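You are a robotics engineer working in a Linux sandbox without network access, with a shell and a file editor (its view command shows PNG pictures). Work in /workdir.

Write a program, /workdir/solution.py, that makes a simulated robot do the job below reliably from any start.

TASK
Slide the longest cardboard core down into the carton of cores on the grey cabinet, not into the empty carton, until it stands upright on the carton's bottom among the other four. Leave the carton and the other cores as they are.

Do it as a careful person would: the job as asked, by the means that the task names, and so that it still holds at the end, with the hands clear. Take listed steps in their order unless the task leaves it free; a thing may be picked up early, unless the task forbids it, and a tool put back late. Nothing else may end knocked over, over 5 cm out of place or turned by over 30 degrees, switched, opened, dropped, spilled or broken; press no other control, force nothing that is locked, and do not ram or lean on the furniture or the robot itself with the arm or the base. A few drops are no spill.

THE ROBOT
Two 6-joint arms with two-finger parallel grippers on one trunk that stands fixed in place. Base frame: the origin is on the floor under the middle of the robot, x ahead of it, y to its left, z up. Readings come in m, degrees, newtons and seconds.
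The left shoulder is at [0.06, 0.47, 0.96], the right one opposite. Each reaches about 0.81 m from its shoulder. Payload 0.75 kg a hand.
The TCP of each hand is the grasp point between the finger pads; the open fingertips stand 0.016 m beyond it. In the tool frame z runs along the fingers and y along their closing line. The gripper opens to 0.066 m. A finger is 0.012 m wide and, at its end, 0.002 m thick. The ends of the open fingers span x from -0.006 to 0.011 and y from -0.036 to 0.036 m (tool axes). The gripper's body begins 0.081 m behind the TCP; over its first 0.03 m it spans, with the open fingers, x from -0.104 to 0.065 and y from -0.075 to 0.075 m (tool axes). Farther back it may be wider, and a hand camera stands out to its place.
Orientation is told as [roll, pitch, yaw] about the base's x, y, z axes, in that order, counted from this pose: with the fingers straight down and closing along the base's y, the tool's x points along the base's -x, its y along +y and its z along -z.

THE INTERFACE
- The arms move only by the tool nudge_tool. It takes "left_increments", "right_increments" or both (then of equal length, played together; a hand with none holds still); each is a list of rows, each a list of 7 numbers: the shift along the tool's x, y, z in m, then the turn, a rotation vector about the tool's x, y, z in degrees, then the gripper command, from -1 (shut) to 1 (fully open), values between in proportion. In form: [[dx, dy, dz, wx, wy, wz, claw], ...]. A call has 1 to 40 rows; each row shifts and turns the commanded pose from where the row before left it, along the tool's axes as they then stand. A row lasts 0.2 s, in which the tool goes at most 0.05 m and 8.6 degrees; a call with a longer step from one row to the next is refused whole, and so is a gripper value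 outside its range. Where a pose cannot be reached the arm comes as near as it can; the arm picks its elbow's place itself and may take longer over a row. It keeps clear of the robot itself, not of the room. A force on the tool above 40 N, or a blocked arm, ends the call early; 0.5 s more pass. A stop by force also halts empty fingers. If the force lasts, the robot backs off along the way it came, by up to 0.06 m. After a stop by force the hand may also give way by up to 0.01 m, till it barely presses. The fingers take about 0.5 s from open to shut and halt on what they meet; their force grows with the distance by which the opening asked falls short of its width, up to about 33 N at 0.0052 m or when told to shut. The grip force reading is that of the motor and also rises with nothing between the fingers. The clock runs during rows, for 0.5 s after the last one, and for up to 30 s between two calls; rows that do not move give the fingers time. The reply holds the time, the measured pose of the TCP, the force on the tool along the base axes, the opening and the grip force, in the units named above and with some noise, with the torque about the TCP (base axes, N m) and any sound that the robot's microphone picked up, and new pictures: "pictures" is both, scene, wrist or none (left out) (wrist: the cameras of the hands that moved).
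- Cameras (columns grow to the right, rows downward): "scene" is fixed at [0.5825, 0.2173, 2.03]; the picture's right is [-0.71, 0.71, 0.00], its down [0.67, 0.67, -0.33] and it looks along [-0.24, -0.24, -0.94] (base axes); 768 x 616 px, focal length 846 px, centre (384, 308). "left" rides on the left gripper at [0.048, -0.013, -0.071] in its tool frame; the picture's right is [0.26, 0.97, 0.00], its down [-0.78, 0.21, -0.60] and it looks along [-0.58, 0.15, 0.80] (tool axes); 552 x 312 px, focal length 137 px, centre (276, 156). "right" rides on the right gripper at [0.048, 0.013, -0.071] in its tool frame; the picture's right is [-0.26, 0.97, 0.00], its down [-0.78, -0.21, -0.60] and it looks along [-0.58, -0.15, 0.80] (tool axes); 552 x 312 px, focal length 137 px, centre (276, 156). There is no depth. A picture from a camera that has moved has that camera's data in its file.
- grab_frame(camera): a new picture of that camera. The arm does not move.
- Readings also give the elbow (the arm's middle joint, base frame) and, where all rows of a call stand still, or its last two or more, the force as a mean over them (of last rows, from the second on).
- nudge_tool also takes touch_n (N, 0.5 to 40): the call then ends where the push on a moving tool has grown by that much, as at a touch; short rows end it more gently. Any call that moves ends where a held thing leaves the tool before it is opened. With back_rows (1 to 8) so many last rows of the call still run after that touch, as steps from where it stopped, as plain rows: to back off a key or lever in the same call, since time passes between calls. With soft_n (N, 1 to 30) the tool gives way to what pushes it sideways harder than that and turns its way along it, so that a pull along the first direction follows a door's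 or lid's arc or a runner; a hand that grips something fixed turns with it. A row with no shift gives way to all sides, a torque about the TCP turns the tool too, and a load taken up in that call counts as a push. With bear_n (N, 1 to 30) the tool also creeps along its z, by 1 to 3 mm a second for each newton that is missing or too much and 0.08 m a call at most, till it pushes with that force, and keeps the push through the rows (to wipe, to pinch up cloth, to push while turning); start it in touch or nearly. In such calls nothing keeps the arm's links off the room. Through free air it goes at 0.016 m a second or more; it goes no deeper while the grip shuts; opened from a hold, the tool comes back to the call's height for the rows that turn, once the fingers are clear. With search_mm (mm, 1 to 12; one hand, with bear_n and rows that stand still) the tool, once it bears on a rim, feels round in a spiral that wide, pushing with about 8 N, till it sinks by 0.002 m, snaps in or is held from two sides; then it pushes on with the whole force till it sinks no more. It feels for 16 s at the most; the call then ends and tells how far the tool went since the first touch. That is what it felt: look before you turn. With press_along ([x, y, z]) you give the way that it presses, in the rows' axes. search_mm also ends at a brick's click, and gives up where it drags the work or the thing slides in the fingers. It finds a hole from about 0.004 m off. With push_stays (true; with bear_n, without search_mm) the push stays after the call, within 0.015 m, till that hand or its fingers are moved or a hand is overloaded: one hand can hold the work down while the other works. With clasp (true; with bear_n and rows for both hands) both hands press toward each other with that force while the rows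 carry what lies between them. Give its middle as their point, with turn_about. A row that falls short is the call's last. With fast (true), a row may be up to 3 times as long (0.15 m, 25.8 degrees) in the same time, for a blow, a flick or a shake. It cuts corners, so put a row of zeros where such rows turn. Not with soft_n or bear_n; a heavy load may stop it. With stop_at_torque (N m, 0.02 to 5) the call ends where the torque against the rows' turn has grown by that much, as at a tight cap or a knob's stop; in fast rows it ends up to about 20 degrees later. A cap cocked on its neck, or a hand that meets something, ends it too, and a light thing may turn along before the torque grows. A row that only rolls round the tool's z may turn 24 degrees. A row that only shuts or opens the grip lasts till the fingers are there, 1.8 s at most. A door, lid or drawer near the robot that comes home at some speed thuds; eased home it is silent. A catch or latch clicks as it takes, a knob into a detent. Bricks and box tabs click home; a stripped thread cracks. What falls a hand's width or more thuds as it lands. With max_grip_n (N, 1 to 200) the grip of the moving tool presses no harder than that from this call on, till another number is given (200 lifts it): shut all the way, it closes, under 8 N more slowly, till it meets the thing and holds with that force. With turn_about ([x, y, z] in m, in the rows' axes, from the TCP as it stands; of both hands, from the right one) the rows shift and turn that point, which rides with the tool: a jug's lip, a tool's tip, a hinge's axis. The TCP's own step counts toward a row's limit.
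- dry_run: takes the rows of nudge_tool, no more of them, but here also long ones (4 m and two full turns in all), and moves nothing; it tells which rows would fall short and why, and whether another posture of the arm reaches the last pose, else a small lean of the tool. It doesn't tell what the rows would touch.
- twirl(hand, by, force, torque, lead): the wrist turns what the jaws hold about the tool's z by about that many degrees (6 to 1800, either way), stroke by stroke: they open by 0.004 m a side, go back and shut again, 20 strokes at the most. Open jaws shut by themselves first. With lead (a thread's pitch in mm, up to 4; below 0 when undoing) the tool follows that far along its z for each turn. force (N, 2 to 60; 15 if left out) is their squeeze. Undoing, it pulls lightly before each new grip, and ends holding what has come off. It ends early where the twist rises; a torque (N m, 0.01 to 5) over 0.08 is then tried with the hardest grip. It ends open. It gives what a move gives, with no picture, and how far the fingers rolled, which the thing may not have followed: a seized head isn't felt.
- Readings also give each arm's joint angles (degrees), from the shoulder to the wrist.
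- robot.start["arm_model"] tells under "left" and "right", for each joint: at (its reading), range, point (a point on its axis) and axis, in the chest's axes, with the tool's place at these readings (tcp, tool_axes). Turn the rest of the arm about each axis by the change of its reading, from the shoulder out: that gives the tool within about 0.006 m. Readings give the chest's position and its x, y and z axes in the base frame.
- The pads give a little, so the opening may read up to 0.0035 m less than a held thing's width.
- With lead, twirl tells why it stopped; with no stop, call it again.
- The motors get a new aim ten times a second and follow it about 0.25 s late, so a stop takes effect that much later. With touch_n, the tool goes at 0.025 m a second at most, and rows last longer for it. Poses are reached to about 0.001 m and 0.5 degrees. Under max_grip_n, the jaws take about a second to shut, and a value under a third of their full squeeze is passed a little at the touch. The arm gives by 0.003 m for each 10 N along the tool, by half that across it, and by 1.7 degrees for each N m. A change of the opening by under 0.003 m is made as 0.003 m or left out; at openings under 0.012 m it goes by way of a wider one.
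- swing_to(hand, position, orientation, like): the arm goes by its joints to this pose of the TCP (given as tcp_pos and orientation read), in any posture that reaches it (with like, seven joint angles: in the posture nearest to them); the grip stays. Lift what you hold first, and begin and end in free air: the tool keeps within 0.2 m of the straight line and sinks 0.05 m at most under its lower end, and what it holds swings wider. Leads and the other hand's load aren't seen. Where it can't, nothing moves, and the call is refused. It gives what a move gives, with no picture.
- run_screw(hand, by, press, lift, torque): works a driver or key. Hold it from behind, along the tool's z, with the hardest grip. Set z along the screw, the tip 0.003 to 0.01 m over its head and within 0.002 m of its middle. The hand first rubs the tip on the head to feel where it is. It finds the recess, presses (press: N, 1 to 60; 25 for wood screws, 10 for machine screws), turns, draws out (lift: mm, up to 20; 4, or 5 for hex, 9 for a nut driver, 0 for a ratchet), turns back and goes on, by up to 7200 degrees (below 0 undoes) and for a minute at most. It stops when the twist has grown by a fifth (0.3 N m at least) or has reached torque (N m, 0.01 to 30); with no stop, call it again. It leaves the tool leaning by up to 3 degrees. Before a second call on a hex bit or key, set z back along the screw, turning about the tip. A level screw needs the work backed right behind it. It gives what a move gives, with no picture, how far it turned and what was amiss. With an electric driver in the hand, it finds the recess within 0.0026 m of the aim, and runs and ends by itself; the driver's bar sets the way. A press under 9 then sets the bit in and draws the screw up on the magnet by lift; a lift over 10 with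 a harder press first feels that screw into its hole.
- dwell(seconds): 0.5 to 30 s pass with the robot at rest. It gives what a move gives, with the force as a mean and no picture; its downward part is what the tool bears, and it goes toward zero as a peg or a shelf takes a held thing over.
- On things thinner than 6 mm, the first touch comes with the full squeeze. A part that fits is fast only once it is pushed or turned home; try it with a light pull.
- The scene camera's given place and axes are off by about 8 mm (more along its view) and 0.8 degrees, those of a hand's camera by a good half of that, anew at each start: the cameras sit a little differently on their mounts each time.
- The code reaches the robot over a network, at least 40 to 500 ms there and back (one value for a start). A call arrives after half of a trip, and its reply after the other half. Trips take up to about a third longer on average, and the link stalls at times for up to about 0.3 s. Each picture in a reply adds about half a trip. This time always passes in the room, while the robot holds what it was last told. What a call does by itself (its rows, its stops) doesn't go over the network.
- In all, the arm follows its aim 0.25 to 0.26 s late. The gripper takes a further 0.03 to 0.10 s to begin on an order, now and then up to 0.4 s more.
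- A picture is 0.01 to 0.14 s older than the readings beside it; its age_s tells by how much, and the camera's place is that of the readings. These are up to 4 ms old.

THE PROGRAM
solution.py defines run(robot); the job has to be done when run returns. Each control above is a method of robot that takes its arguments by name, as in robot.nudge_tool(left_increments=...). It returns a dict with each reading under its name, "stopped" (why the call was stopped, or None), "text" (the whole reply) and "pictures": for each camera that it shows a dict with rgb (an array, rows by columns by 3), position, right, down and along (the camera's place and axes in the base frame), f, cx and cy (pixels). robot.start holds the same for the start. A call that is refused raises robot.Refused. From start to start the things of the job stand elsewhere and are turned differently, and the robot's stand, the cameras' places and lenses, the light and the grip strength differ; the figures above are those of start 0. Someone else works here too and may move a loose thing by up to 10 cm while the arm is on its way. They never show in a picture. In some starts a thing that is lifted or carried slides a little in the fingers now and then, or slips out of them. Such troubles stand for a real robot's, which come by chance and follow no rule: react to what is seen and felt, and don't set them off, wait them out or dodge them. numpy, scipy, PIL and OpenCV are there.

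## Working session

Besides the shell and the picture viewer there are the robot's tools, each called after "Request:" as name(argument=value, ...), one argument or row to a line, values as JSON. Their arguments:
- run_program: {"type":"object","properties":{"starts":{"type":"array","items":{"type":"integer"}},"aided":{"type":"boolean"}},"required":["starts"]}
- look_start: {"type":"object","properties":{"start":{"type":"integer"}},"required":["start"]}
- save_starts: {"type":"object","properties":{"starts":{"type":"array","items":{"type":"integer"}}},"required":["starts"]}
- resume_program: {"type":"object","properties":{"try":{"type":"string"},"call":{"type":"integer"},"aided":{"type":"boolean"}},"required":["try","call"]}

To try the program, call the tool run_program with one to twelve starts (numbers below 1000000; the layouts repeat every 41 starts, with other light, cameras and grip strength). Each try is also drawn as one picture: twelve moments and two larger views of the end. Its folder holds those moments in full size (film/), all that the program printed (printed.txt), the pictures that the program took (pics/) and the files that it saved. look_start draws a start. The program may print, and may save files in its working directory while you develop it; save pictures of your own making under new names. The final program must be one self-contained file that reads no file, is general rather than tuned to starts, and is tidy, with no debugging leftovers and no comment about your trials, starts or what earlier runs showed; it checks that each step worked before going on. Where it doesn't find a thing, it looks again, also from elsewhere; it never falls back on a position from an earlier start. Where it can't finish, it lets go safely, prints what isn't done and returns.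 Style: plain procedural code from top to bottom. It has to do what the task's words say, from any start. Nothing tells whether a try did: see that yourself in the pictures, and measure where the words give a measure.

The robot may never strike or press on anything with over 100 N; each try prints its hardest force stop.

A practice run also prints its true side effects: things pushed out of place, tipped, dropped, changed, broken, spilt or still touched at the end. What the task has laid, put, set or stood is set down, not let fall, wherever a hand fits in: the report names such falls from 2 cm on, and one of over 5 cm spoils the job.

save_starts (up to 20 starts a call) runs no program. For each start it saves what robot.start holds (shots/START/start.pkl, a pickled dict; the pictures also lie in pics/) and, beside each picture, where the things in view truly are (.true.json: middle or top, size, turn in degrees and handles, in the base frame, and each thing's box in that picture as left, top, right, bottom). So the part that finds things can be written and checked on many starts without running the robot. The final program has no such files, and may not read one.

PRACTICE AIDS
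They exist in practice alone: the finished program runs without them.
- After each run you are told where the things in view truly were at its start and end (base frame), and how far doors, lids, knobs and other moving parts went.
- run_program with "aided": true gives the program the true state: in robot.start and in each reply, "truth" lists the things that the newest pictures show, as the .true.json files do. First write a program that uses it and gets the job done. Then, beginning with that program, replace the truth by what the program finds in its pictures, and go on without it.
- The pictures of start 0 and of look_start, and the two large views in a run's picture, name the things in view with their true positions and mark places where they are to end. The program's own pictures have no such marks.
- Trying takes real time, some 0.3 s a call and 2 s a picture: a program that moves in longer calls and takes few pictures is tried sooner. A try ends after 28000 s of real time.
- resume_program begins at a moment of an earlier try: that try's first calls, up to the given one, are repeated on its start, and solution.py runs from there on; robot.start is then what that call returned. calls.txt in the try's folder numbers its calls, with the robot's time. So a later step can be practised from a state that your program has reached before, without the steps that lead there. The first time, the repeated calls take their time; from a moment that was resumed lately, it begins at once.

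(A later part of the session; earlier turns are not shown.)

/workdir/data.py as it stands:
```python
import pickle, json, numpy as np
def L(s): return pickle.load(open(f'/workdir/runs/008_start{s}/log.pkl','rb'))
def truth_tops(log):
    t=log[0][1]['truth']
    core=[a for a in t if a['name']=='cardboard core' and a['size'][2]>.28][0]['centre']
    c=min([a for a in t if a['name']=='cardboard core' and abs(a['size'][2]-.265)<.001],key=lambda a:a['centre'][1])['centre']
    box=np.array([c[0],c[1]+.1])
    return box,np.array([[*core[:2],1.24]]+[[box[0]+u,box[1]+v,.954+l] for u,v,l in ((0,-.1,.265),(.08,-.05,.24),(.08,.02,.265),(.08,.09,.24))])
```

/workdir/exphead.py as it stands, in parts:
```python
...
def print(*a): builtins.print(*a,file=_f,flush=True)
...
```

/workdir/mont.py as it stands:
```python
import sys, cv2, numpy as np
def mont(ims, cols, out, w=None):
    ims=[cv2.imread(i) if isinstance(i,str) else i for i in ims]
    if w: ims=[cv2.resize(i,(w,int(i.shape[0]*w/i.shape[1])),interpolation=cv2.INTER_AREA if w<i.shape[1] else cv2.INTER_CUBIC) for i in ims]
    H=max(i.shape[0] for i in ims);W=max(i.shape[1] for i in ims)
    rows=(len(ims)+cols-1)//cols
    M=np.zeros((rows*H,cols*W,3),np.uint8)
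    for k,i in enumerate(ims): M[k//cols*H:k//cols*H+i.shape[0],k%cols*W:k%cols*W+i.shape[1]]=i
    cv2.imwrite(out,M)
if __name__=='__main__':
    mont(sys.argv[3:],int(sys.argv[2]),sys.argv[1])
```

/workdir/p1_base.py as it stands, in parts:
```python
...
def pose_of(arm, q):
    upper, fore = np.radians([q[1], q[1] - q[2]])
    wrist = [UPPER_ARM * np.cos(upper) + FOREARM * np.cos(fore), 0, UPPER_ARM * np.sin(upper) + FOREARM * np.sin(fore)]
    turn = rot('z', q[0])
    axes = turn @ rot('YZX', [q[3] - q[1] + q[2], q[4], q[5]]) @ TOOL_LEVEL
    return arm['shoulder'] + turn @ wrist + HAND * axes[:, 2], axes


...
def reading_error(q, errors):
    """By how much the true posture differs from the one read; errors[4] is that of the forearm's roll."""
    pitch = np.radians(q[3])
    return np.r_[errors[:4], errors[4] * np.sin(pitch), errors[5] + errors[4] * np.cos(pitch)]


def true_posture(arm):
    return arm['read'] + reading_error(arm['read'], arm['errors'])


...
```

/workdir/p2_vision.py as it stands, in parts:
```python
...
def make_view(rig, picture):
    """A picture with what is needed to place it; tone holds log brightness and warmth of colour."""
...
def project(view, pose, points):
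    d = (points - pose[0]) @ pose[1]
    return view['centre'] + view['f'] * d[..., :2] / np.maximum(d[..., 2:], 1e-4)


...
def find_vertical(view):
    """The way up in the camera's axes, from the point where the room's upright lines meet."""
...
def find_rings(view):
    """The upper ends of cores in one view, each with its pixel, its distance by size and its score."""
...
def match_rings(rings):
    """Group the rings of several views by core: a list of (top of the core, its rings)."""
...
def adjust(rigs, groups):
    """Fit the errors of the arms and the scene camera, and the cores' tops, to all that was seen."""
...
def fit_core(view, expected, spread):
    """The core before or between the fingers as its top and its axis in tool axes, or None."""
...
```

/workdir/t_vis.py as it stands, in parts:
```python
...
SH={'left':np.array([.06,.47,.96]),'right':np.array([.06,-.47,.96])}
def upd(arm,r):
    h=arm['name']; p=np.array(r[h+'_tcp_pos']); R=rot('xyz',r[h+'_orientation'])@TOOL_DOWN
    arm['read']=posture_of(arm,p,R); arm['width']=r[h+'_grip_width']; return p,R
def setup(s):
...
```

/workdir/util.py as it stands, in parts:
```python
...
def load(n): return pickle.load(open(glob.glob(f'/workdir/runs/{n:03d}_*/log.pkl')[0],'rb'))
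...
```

View /workdir/viz/a.png

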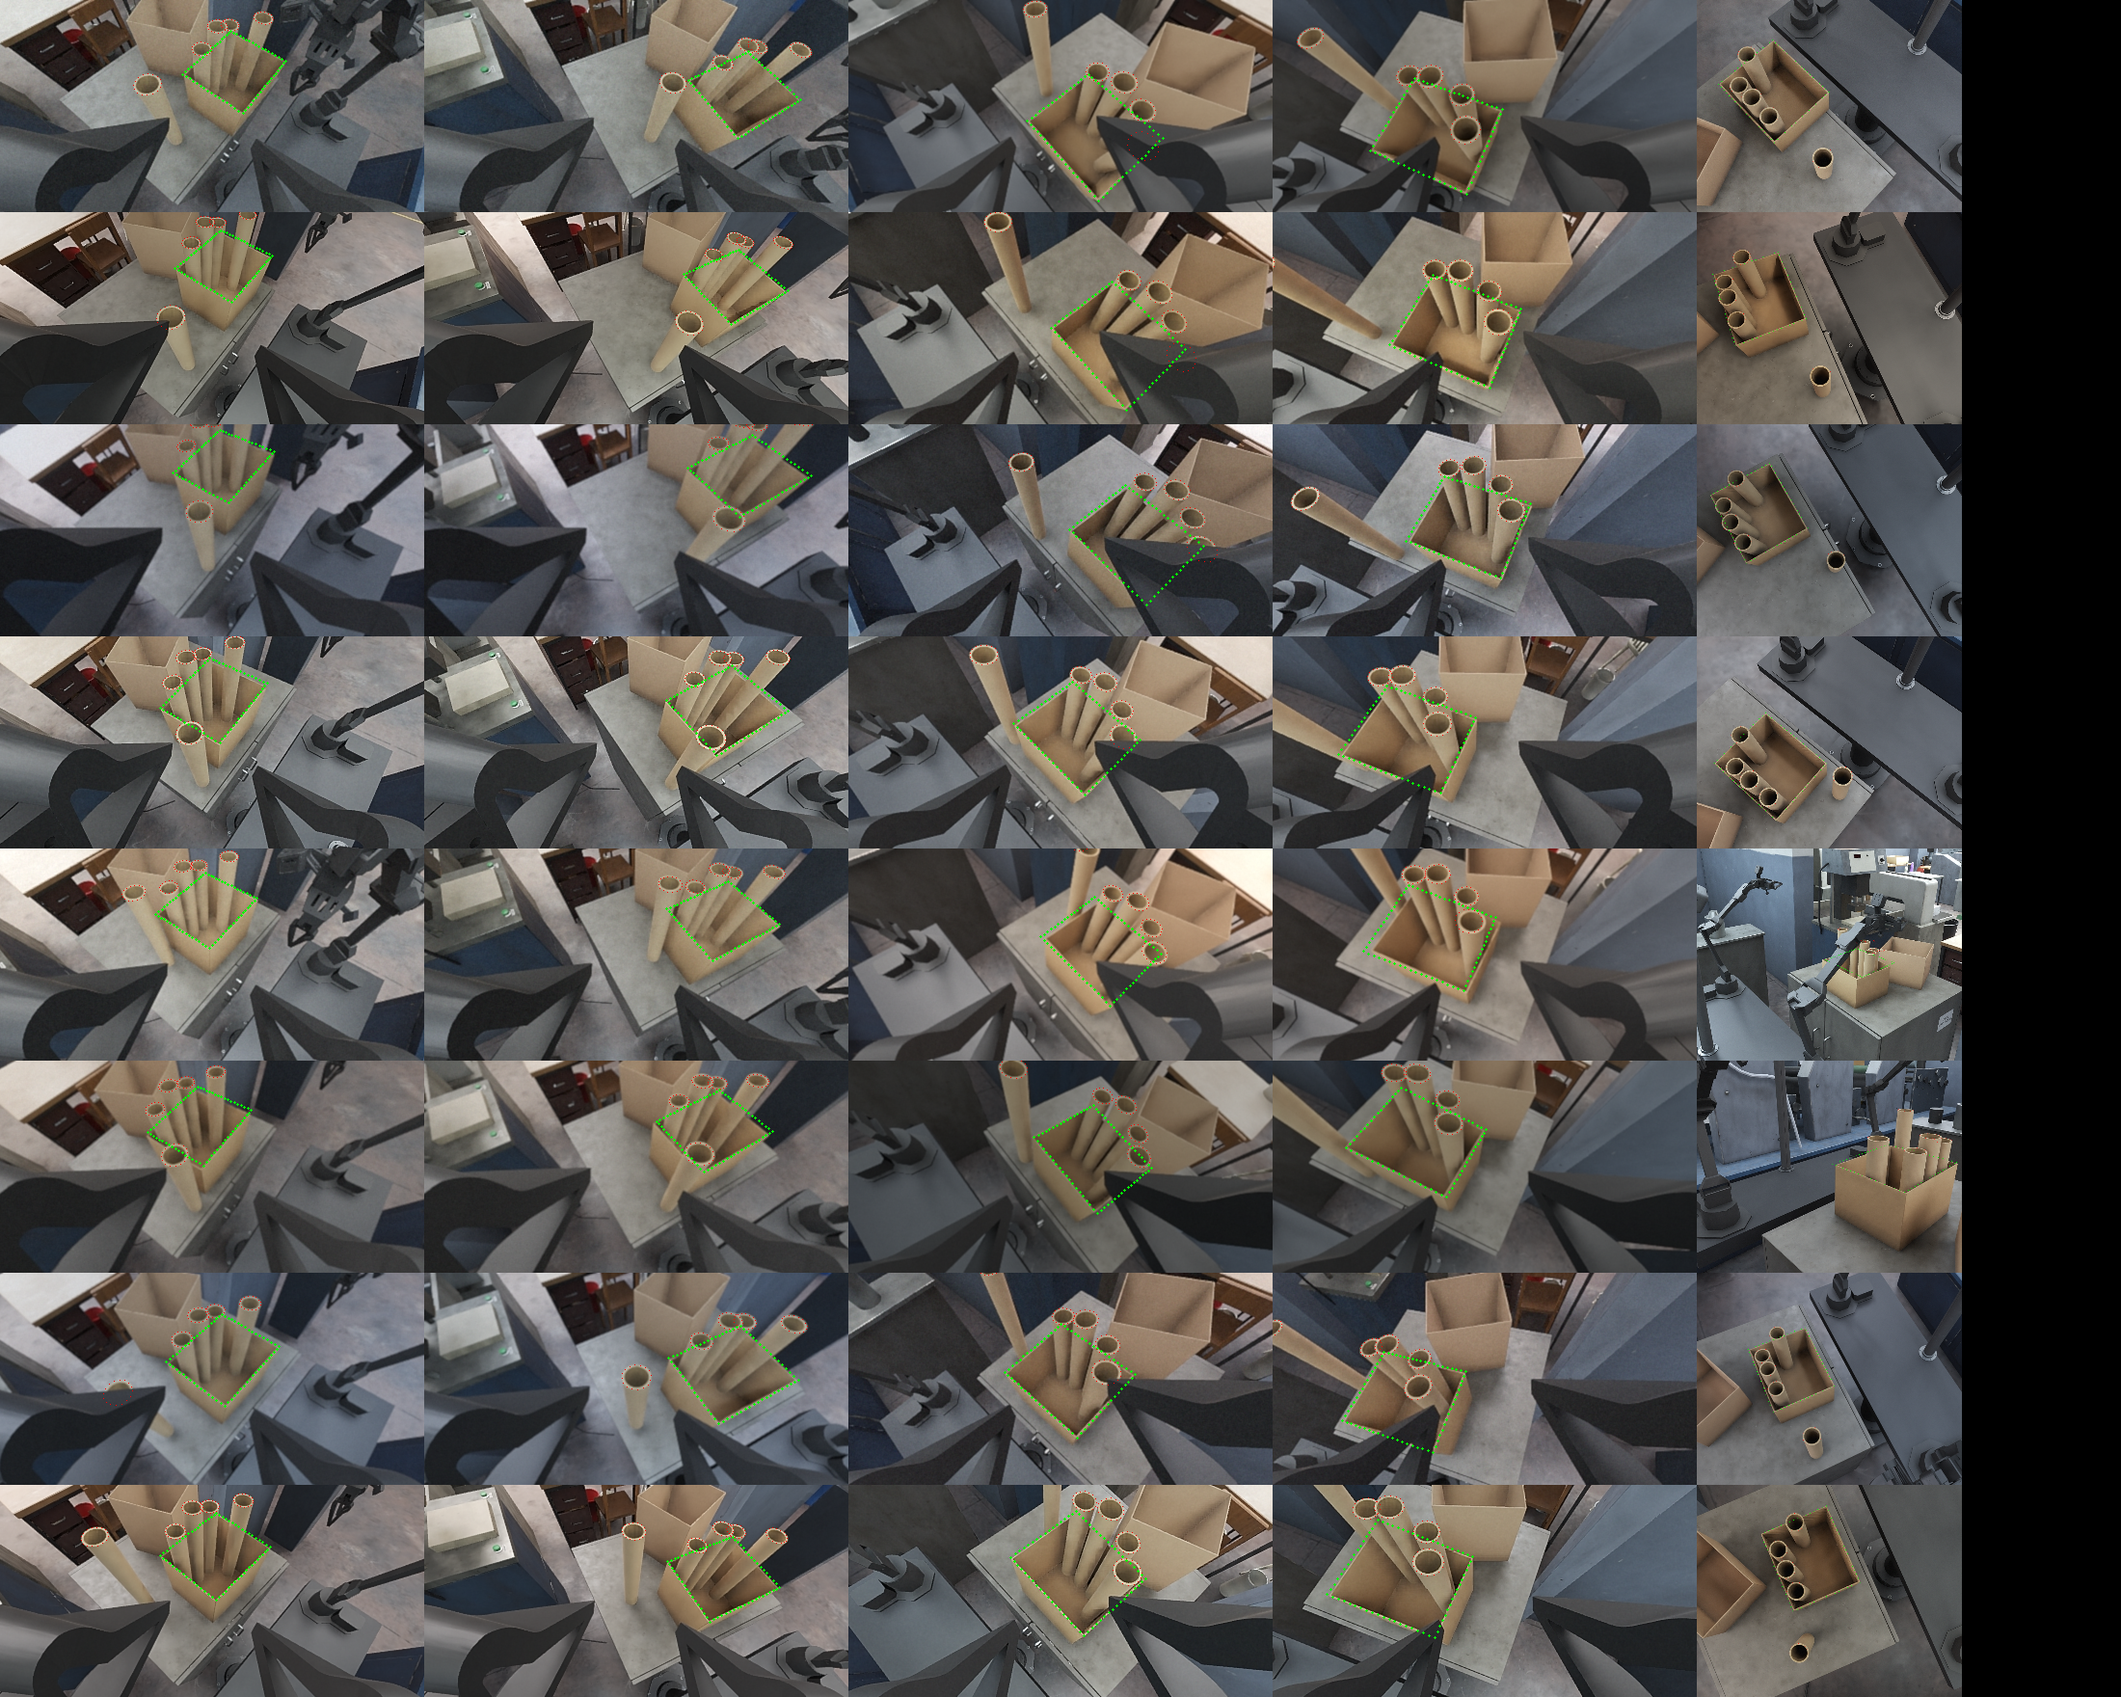

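```bash
cd /workdir && cat > t_hid.py <<'E'
from t_vis import *
import os
if not os.path.exists('hid.pkl'):
  D={}
  for s in (0,1,3,4,5,6,7,8):
    log,rigs,views=setup(s); box,T=truth_tops(log); RG=list(rigs.values()); adjust(RG,[])
    rings=[r for v in views for r in find_rings(v)]; G=match_rings(rings); tops=adjust(RG,G); k=tops[:,2].argmax()
    for h in SH:
        arm=rigs[h]
        obs=[(r['view']['read'],r['pixel'],T[np.linalg.norm(T-t,axis=1).argmin()]) for t,(_,rs) in zip(tops,G) for r in rs if r['view']['rig'] is arm]
        ups=[(v['read'],v['up']) for v in arm['levelled']]; near=[]
        for t,r in log[22:]:
            if t.split()[-1]==h and t.split()[0] in('near','leg0','leg1','leg2','leg3','leg5'):
                upd(arm,r); v=make_view(arm,r['pictures'][h]); p,R=pose_of(arm,true_posture(arm)); e=R.T@(tops[k]-p); ax=R.T@[0,0,-1]
                f=fit_core(v,np.r_[e,ax[1:]/ax[0]],np.array([.01,.03,.03,.02,.02])) if t.startswith('near') else fit_core(v,np.r_[-.04,0,0,0,0],np.array([.012,.003,.005,.05,.05]))
                c=[a for a in r['truth'] if a['name']=='cardboard core' and a['size'][2]>.28]
                if c and f: near.append((t.split()[0],arm['read'],f[0]+.145*f[1],np.array(c[0]['centre'])))
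                u=find_vertical(v)
                if u is not None and t.startswith('near'): ups.append((v['read'],u))
        D[s,h]=(arm['mount'],obs,ups,near)
  pickle.dump(D,open('hid.pkl','wb'))
D=pickle.load(open('hid.pkl','rb'))
V=dict(f=136.6,centre=np.array([276,156.]))
def fit(key,SIG,sag):
    mount,obs,ups,near=D[key]; arm=dict(shoulder=SH[key[1]])
    def pose(q,x):
        a=dict(shoulder=arm['shoulder']+x[6:9]/1000); return pose_of(a,q+reading_error(q,x)+sag(q))
    def cam(q,x):
        p,R=pose(q,x); return p+R@mount[0],R@mount[1]
    def parts(x):
        A=np.array([project(V,cam(q,x),t)-px for q,px,t in obs]); B=np.array([np.degrees((cam(q,x)[1]@u)[:2]) for q,u in ups])
        C=np.array([(pose(q,x)[1].T@(c-pose(q,x)[0])-m)*1000 for t,q,m,c in near]).reshape(-1,3); return A,B,C
    def res(x):
        A,B,C=parts(x); return np.r_[A.ravel()/.7,B.ravel()/.35,C.ravel()/3,x/SIG]
    f=least_squares(res,np.zeros(9),loss='soft_l1',f_scale=2); return f,parts(f.x)
if __name__=='__main__':
  for SIG in (np.array([2,2,2,3,3,4,.01,.01,.01]),np.array([2,2,2,3,3,4,8,8,8])):
    tot=0
    for key in D:
        f,(A,B,C)=fit(key,SIG,lambda q:0); tot+=f.cost
        print(key,f.x,'cost %.0f px %.2f vp %.2f'%(f.cost,np.abs(A).mean(),np.abs(B).mean()),*[c.round(0) for c in C])
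    print(tot)
E
python t_hid.py
```

```text
(0, 'left') [ 0.8  0.2  0.3 -0.6 -2.4 -1.3 -0.   0.   0. ] cost 15 px 0.32 vp 0.20 [1. 0. 2.] [0. 0. 0.] [ 6. -0. -2.] [ 4.  0. -2.] [ 3. -0. -3.] [ 4.  0. -3.] [ 5. -0. -2.]
(0, 'right') [-0.5 -0.4 -1.5  1.3  1.5  0.4  0.  -0.   0. ] cost 3 px 0.18 vp 0.14
(1, 'left') [ 1.8  0.4 -1.1  0.3 -4.7  0.7 -0.   0.   0. ] cost 11 px 0.42 vp 0.34
(1, 'right') [-0.3 -0.7 -1.1  1.2  0.5 -2.1  0.  -0.   0. ] cost 16 px 0.29 vp 0.18 [0. 1. 1.] [ 1.  1. -1.] [ 6.  1. -3.] [ 6.  1. -1.] [ 6. -1. -2.] [ 7. -0. -0.] [ 4. -3. -0.]
(3, 'left') [-1.6 -1.5 -4.1  2.3  3.1  0.8  0.  -0.   0. ] cost 6 px 0.29 vp 0.19
(3, 'right') [-1.   0.4 -0.2  0.3  2.3 -0.9 -0.  -0.   0. ] cost 28 px 0.56 vp 0.27 [1. 3. 0.] [ 1.  3. -0.] [ 5.  4. -1.] [ 4. -1. -2.] [ 9. -2. -2.] [12. -2. -1.] [ 6. -1. -0.]
(4, 'left') [ 1.  -0.2 -0.5  1.6 -1.5  3.6  0.  -0.   0. ] cost 36 px 0.89 vp 0.39 [ 4.  2. -0.] [ 3.  2. -1.] [ 5.  0. -2.] [ 4.  1. -0.] [ 3.  0. -1.] [ 2. -4. -0.] [ 3. -2.  1.]
(4, 'right') [ 0.9 -1.  -2.4  0.9 -2.  -1.6  0.   0.   0. ] cost 13 px 0.51 vp 0.23
(5, 'left') [-0.7  0.1  0.3 -1.5  1.  -0.8 -0.   0.   0. ] cost 10 px 0.26 vp 0.21 [ 1.  1. -0.] [ 1.  2. -2.] [ 3.  0. -3.] [ 1. -1. -3.] [ 2. -1. -3.] [ 3. -1. -2.] [ 4. -1. -0.]
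(5, 'right') [ 0.5 -0.1 -0.8  0.4 -2.  -3.3  0.   0.   0. ] cost 3 px 0.24 vp 0.11
(6, 'left') [-0.2  0.2  0.1 -0.9 -0.3  1.5 -0.  -0.   0. ] cost 30 px 0.70 vp 0.39 [ 4.  2. -4.] [ 1. -0.  2.] [ 6.  1. -2.] [ 4.  0. -2.] [ 5. -1. -2.] [ 6. -1.  0.] [ 4.  1. -3.]
(6, 'right') [ 0.8 -0.6 -2.5  1.5 -0.9 -7.1  0.   0.   0. ] cost 14 px 0.53 vp 0.23
(7, 'left') [-0.4 -0.1  0.1 -0.6  0.7 -0.2 -0.  -0.   0. ] cost 10 px 0.32 vp 0.22 [-0.  0.  2.] [-0. -0. -1.] [ 2.  0. -1.] [ 3. -0. -2.] [ 2.  1. -2.] [ 4.  0. -0.] [ 2.  2. -1.]
(7, 'right') [ 0.5  0.1 -0.5 -1.3 -0.4  5.2 -0.  -0.   0. ] cost 4 px 0.29 vp 0.14
(8, 'left') [-0.6 -0.8 -1.   0.5  1.8 -4.4 -0.  -0.   0. ] cost 13 px 0.35 vp 0.22 [-1.  0. -1.] [ 1.  0. -1.] [ 2. -1. -1.] [ 4. -4. -1.] [ 3. -1. -1.] [ 2.  0. -0.] [ 5.  2. -1.]
(8, 'right') [ 0.5 -2.8 -4.6  5.2 -2.5 -1.8  0.   0.   0. ] cost 9 px 0.31 vp 0.19
221.17883189086768
(0, 'left') [ 0.6 -0.1  0.1 -0.6 -2.4 -1.3  0.7  3.7  1.2] cost 14 px 0.38 vp 0.19 [ 1. -0.  2.] [ 0. -0.  1.] [ 6. -1. -2.] [ 4.  0. -2.] [ 3.  0. -2.] [ 4.  1. -1.] [ 4.  1. -1.]
(0, 'right') [-0.1  0.3 -0.1  0.6  1.3  0.6  3.1 -1.7  1.9] cost 1 px 0.09 vp 0.12
(1, 'left') [ 1.6 -0.1 -0.9 -0.3 -4.5  0.6 -4.5  6.3  5.2] cost 9 px 0.30 vp 0.29
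(1, 'right') [-0.3 -0.6 -0.5  0.8  0.5 -2.2 -0.6 -0.3  3.1] cost 14 px 0.29 vp 0.11 [-0.  1.  3.] [1. 1. 1.] [ 6.  1. -2.] [ 6.  1. -1.] [ 6. -1. -2.] [ 8. -0.  0.] [ 4. -2.  1.]
(3, 'left') [-1.4  0.3 -0.6  0.6  3.1  0.9  1.6 -3.5  5.7] cost 4 px 0.20 vp 0.19
(3, 'right') [-1.1  0.2  0.1 -0.   2.4 -1.  -2.3  0.   2.9] cost 26 px 0.55 vp 0.24 [1. 3. 1.] [1. 2. 1.] [ 4.  4. -0.] [ 5. -2. -2.] [ 9. -2. -2.] [12. -2. -0.] [6. 0. 2.]
(4, 'left') [ 0.3  0.7  1.1  1.2 -1.3  3.4  8.1  1.7  3.8] cost 30 px 0.81 vp 0.28 [2. 1. 1.] [2. 1. 0.] [ 5. -1. -1.] [ 5.  0. -1.] [ 6.  0. -2.] [ 6. -3. -1.] [ 7. -1.  1.]
(4, 'right') [ 0.2  0.6 -0.2  0.4 -1.7 -1.8  3.8  9.8  0.6] cost 6 px 0.16 vp 0.20
(5, 'left') [-0.4 -1.  -1.2 -1.   1.  -0.8 -6.   1.9  1.2] cost 7 px 0.29 vp 0.16 [1. 1. 0.] [ 1.  1. -0.] [ 2. -0. -1.] [ 1. -0. -2.] [ 2.  0. -1.] [ 2.  0. -1.] [ 3. -0.  2.]
(5, 'right') [ 0.1  0.4 -0.1  0.2 -1.9 -3.4  1.   4.8  0.2] cost 2 px 0.15 vp 0.11
(6, 'left') [-0.   0.3  0.7 -1.2 -0.3  1.6 -1.3 -1.1  3.2] cost 28 px 0.69 vp 0.32 [ 4.  2. -2.] [ 1. -0.  4.] [ 6.  1. -1.] [ 5.  0. -2.] [ 6. -1. -2.] [ 6. -1.  1.] [ 5.  0. -3.]
(6, 'right') [ 0.1  1.1 -0.4  1.  -0.7 -7.3  4.1 10.4  0.6] cost 7 px 0.25 vp 0.22
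(7, 'left') [-0.2 -0.3  0.1 -0.6  0.7 -0.1 -2.  -0.4  1.2] cost 10 px 0.32 vp 0.21 [-0.  0.  3.] [ 0. -1.  0.] [ 3.  0. -0.] [ 3.  0. -2.] [ 2.  1. -3.] [ 4.  0. -0.] [ 2.  2. -1.]
(7, 'right') [ 0.3 -0.4 -0.6 -1.6 -0.4  5.1 -5.3 -2.3  3.1] cost 3 px 0.16 vp 0.13
(8, 'left') [-0.6 -0.7 -0.5  0.3  1.8 -4.4 -0.3 -0.3  2.1] cost 12 px 0.34 vp 0.17 [-1.  0.  1.] [ 1.  0. -0.] [ 2. -1. -1.] [ 5. -4. -1.] [ 3. -1. -1.] [ 2.  0. -0.] [ 6.  1. -0.]
(8, 'right') [ 0.8 -0.4  0.1  3.1 -2.5 -1.7  6.9  1.5  5.9] cost 4 px 0.14 vp 0.19
177.79515119888686
```

```bash
cd /workdir && ls -la && cat p1_base.py
```

```text
total 248
drwxr-xr-x  7 agent agent  4096 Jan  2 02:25 .
drwxr-xr-x 22 root  root   4096 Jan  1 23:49 ..
-rw-r--r--  1 agent agent  1477 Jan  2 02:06 cal0.pkl
-rw-r--r--  1 agent agent  2251 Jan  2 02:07 cal1.pkl
-rw-r--r--  1 agent agent  2020 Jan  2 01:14 calib.py
-rw-r--r--  1 agent agent  3524 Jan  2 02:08 cyl.py
-rw-r--r--  1 agent agent   552 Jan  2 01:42 data.py
-rw-r--r--  1 agent agent   517 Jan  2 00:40 dump.py
-rw-r--r--  1 agent agent  4863 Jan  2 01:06 exphead.py
-rw-r--r--  1 agent agent  4252 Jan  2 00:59 exphead2.py
-rw-r--r--  1 agent agent  2004 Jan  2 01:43 fm1.py
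-rw-r--r--  1 agent agent  3152 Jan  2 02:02 fm2.py
-rw-r--r--  1 agent agent  2173 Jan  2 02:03 fm3.py
-rw-r--r--  1 agent agent  1612 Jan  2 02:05 fm4.py
-rw-r--r--  1 agent agent  1212 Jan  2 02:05 fm5.py
-rw-r--r--  1 agent agent  1851 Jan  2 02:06 fm6.py
-rw-r--r--  1 agent agent  1439 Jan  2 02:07 fm7.py
-rw-r--r--  1 agent agent 40760 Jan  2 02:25 hid.pkl
-rw-r--r--  1 agent agent   608 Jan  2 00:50 mont.py
-rw-r--r--  1 agent agent  6019 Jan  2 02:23 p1_base.py
-rw-r--r--  1 agent agent 13507 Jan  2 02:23 p2_vision.py
drwxr-xr-x  2 agent agent  4096 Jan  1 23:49 pics
-rw-r--r--  1 agent agent  5211 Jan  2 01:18 plan.py
-rw-r--r--  1 agent agent   584 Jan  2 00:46 reach.py
drwxr-xr-x 15 agent agent  4096 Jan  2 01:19 runs
drwxr-xr-x 30 agent agent  4096 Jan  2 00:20 shots
-rw-r--r--  1 agent agent 13116 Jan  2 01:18 solution.py
drwxr-xr-x  3 agent agent  4096 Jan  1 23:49 start0
-rw-r--r--  1 agent agent  2520 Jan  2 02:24 t_hid.py
-rw-r--r--  1 agent agent   995 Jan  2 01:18 t_plan.py
-rw-r--r--  1 agent agent  3154 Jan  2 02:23 t_vis.py
-rw-r--r--  1 agent agent   827 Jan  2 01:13 util.py
-rw-r--r--  1 agent agent   295 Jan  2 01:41 v1.py
-rw-r--r--  1 agent agent   963 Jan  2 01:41 v2.py
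-rw-r--r--  1 agent agent   658 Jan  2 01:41 v3.py
-rw-r--r--  1 agent agent   847 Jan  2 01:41 v4.py
-rw-r--r--  1 agent agent  1050 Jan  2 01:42 v5.py
-rw-r--r--  1 agent agent  1069 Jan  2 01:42 v6.py
-rw-r--r--  1 agent agent   415 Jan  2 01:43 v7.py
-rw-r--r--  1 agent agent  1456 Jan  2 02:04 v8.py
-rw-r--r--  1 agent agent  3394 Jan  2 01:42 vis.py
drwxr-xr-x  2 agent agent  4096 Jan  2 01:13 viz
"""Stand the longest cardboard core upright in the carton that holds the other four.

Lengths are in metres and angles in degrees. An arm's posture is
[turn, rise, bend, pitch, side, roll]: its turn about the vertical, the upper arm's rise,
the elbow's bend and the three angles of the wrist.
"""
import itertools

import cv2
import numpy as np
from scipy.ndimage import map_coordinates, maximum_filter
from scipy.optimize import least_squares
from scipy.spatial.transform import Rotation

# The things of the job.
RADIUS, LENGTH = 0.028, 0.29
CARTON = np.array([0.28, 0.24])
TABLE = 0.95
FLOOR, RIM = TABLE + 0.004, TABLE + 0.17

# The robot.
UPPER_ARM, FOREARM, HAND = 0.306, 0.3, 0.2
STRETCH = 0.58  # farthest useful distance from shoulder to wrist
TOOL_DOWN = np.diag([-1.0, 1.0, -1.0])
TOOL_LEVEL = np.array([[0.0, 0, 1], [0, 1, 0], [-1, 0, 0]])
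OPEN, SHUT = 1, -1

# Likely sizes of the errors in the joint readings, the scene camera's pose and a hand camera's mount.
JOINT_ERROR = np.array([1.0, 0.7, 0.7, 1.5, 2.0, 2.5])
SCENE_ERROR = np.array([0.008, 0.008, 0.014, 0.7, 0.7, 0.7])
MOUNT_ERROR = np.array([0.004, 0.004, 0.009, 0.5, 0.5, 0.5])

# Edges of a finger in tool axes (mm, y counted from its pad).
FINGER_EDGES = [
    [(7.1, 1.6, 15.9), (18.7, 23.6, -37.7)],
    [(-1.6, -0.9, 16.0), (-25.1, 5.4, -50.5)],
    [(-18.3, 6.5, -58.0), (-18.4, 6.4, -72.0)],
    [(26.9, 23.2, -47.0), (25.8, 25.2, -51.1), (23.3, 24.4, -55.3), (18.3, 25.2, -57.4), (18.3, 25.0, -70.0)],
    [(25.5, 5.3, -45.4), (26.7, 6.3, -48.4), (25.6, 6.5, -52.1), (23.0, 6.9, -55.2), (18.1, 7.0, -57.3),
     (18.1, 7.0, -70.0)],
    [(1.9, 1.1, -2.1), (9.7, 5.0, -41.9), (18.3, 6.6, -51.1), (18.4, 6.3, -53.7), (16.0, 6.7, -53.8),
     (-17.0, 5.9, -54.1), (1.3, 0.9, -2.3)],
]

# Points on the lower outline of the open hand, its camera and the wrist, in tool axes.
HAND_OUTLINE = np.array([(x, side * y, z) for side in (-1, 1) for x, y, z in [
    (0.006, 0.036, 0.016), (0.012, 0.046, -0.015), (0.027, 0.058, -0.048), (0.03, 0.075, -0.08),
    (0.03, 0.075, -0.11), (0.03, 0.04, -0.095), (0.065, 0.025, -0.07), (0.065, 0.025, -0.11),
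    (0.04, 0.04, -0.14), (0.04, 0.04, -0.18), (0.04, 0.04, -0.22)]])


class Trouble(Exception):
    """A step did not work."""


# ---------------------------------------------------------------- geometry

def rot(axes, angles):
    return Rotation.from_euler(axes, angles, degrees=True).as_matrix()


def unit(v):
    return v / np.linalg.norm(v, axis=-1, keepdims=True)


def circle(count):
    a = np.linspace(0, 2 * np.pi, count, endpoint=False)
    return np.c_[np.cos(a), np.sin(a), np.zeros(count)]


def pieces(lines, step):
    """Starts and ends of the short pieces that make up some polylines."""
    cuts = [np.linspace(a, b, int(np.ceil(np.linalg.norm(np.subtract(a, b)) / step)) + 1)
            for line in lines for a, b in zip(line, line[1:])]
    return np.array([np.vstack([c[:-1] for c in cuts]), np.vstack([c[1:] for c in cuts])])


def search(score, centre, spread, count, rounds, keep=60):
    """Maximise score (one value for each row of candidates) by differential evolution."""
    rng = np.random.default_rng(0)
    tries = centre + np.asarray(spread) * rng.standard_normal((count, len(centre)))
    values = score(tries)
    for _ in range(rounds):
        best = np.argsort(-values)[:keep]
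        a, b, c = tries[best[rng.integers(keep, size=(3, 2 * keep))]]
        fresh = a + rng.uniform(0.1, 0.9, (2 * keep, 1)) * (b - c)
        tries, values = np.vstack([tries[best], fresh]), np.r_[values[best], score(fresh)]
    return tries[values.argmax()], values.max()


def posture(turn, out, up, dip, side=0, roll=0):
    """The posture with the wrist so far out and up from the shoulder and the tool dipped so far below level."""
    span, slope = np.hypot(out, up), np.degrees(np.arctan2(up, out))
    a, b = [np.degrees(np.arccos(np.clip((p * p + span * span - q * q) / (2 * p * span), -1, 1)))
            for p, q in ((UPPER_ARM, FOREARM), (FOREARM, UPPER_ARM))]
    return np.array([turn, slope + a, a + b, dip + slope - b, side, roll])


def posture_of(arm, position, axes):
    wrist = position - HAND * axes[:, 2] - arm['shoulder']
    turn = np.degrees(np.arctan2(wrist[1], wrist[0]))
    angles = Rotation.from_matrix(rot('z', -turn) @ axes @ TOOL_LEVEL.T).as_euler('YZX', degrees=True)
    return posture(turn, np.hypot(wrist[0], wrist[1]), wrist[2], *angles)


def pose_of(arm, q):
    upper, fore = np.radians([q[1], q[1] - q[2]])
    wrist = [UPPER_ARM * np.cos(upper) + FOREARM * np.cos(fore), 0, UPPER_ARM * np.sin(upper) + FOREARM * np.sin(fore)]
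    turn = rot('z', q[0])
    axes = turn @ rot('YZX', [q[3] - q[1] + q[2], q[4], q[5]]) @ TOOL_LEVEL
    return arm['shoulder'] + turn @ wrist + HAND * axes[:, 2], axes


def reach(arm, point, offset=(0, 0, 0), dip=0, roll=0):
    """The posture that brings the tool's point at offset to point, the tool facing away from the shoulder."""
    d = np.asarray(point) - arm['shoulder']
    ahead = rot('YX', [dip, roll]) @ TOOL_LEVEL @ np.add(offset, [0, 0, HAND])
    distance = np.hypot(d[0], d[1])
    turn = np.degrees(np.arctan2(d[1], d[0]) - np.arcsin(ahead[1] / distance))
    return posture(turn, np.sqrt(distance ** 2 - ahead[1] ** 2) - ahead[0], d[2] - ahead[2], dip, 0, roll)


def stretch(q):
    return np.sqrt(UPPER_ARM ** 2 + FOREARM ** 2 + 2 * UPPER_ARM * FOREARM * np.cos(np.radians(q[2])))


def reading_error(q, errors):
    """By how much the true posture differs from the one read; errors[4] is that of the forearm's roll."""
    pitch = np.radians(q[3])
    return np.r_[errors[:4], errors[4] * np.sin(pitch), errors[5] + errors[4] * np.cos(pitch)]


def true_posture(arm):
    return arm['read'] + reading_error(arm['read'], arm['errors'])


def in_carton(carton, points):
    """How far points lie within the carton's walls along its two axes; the carton is [x, y, yaw]."""
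    return CARTON / 2 - np.abs((np.asarray(points)[..., :2] - carton[:2]) @ rot('z', carton[2])[:2, :2])
```

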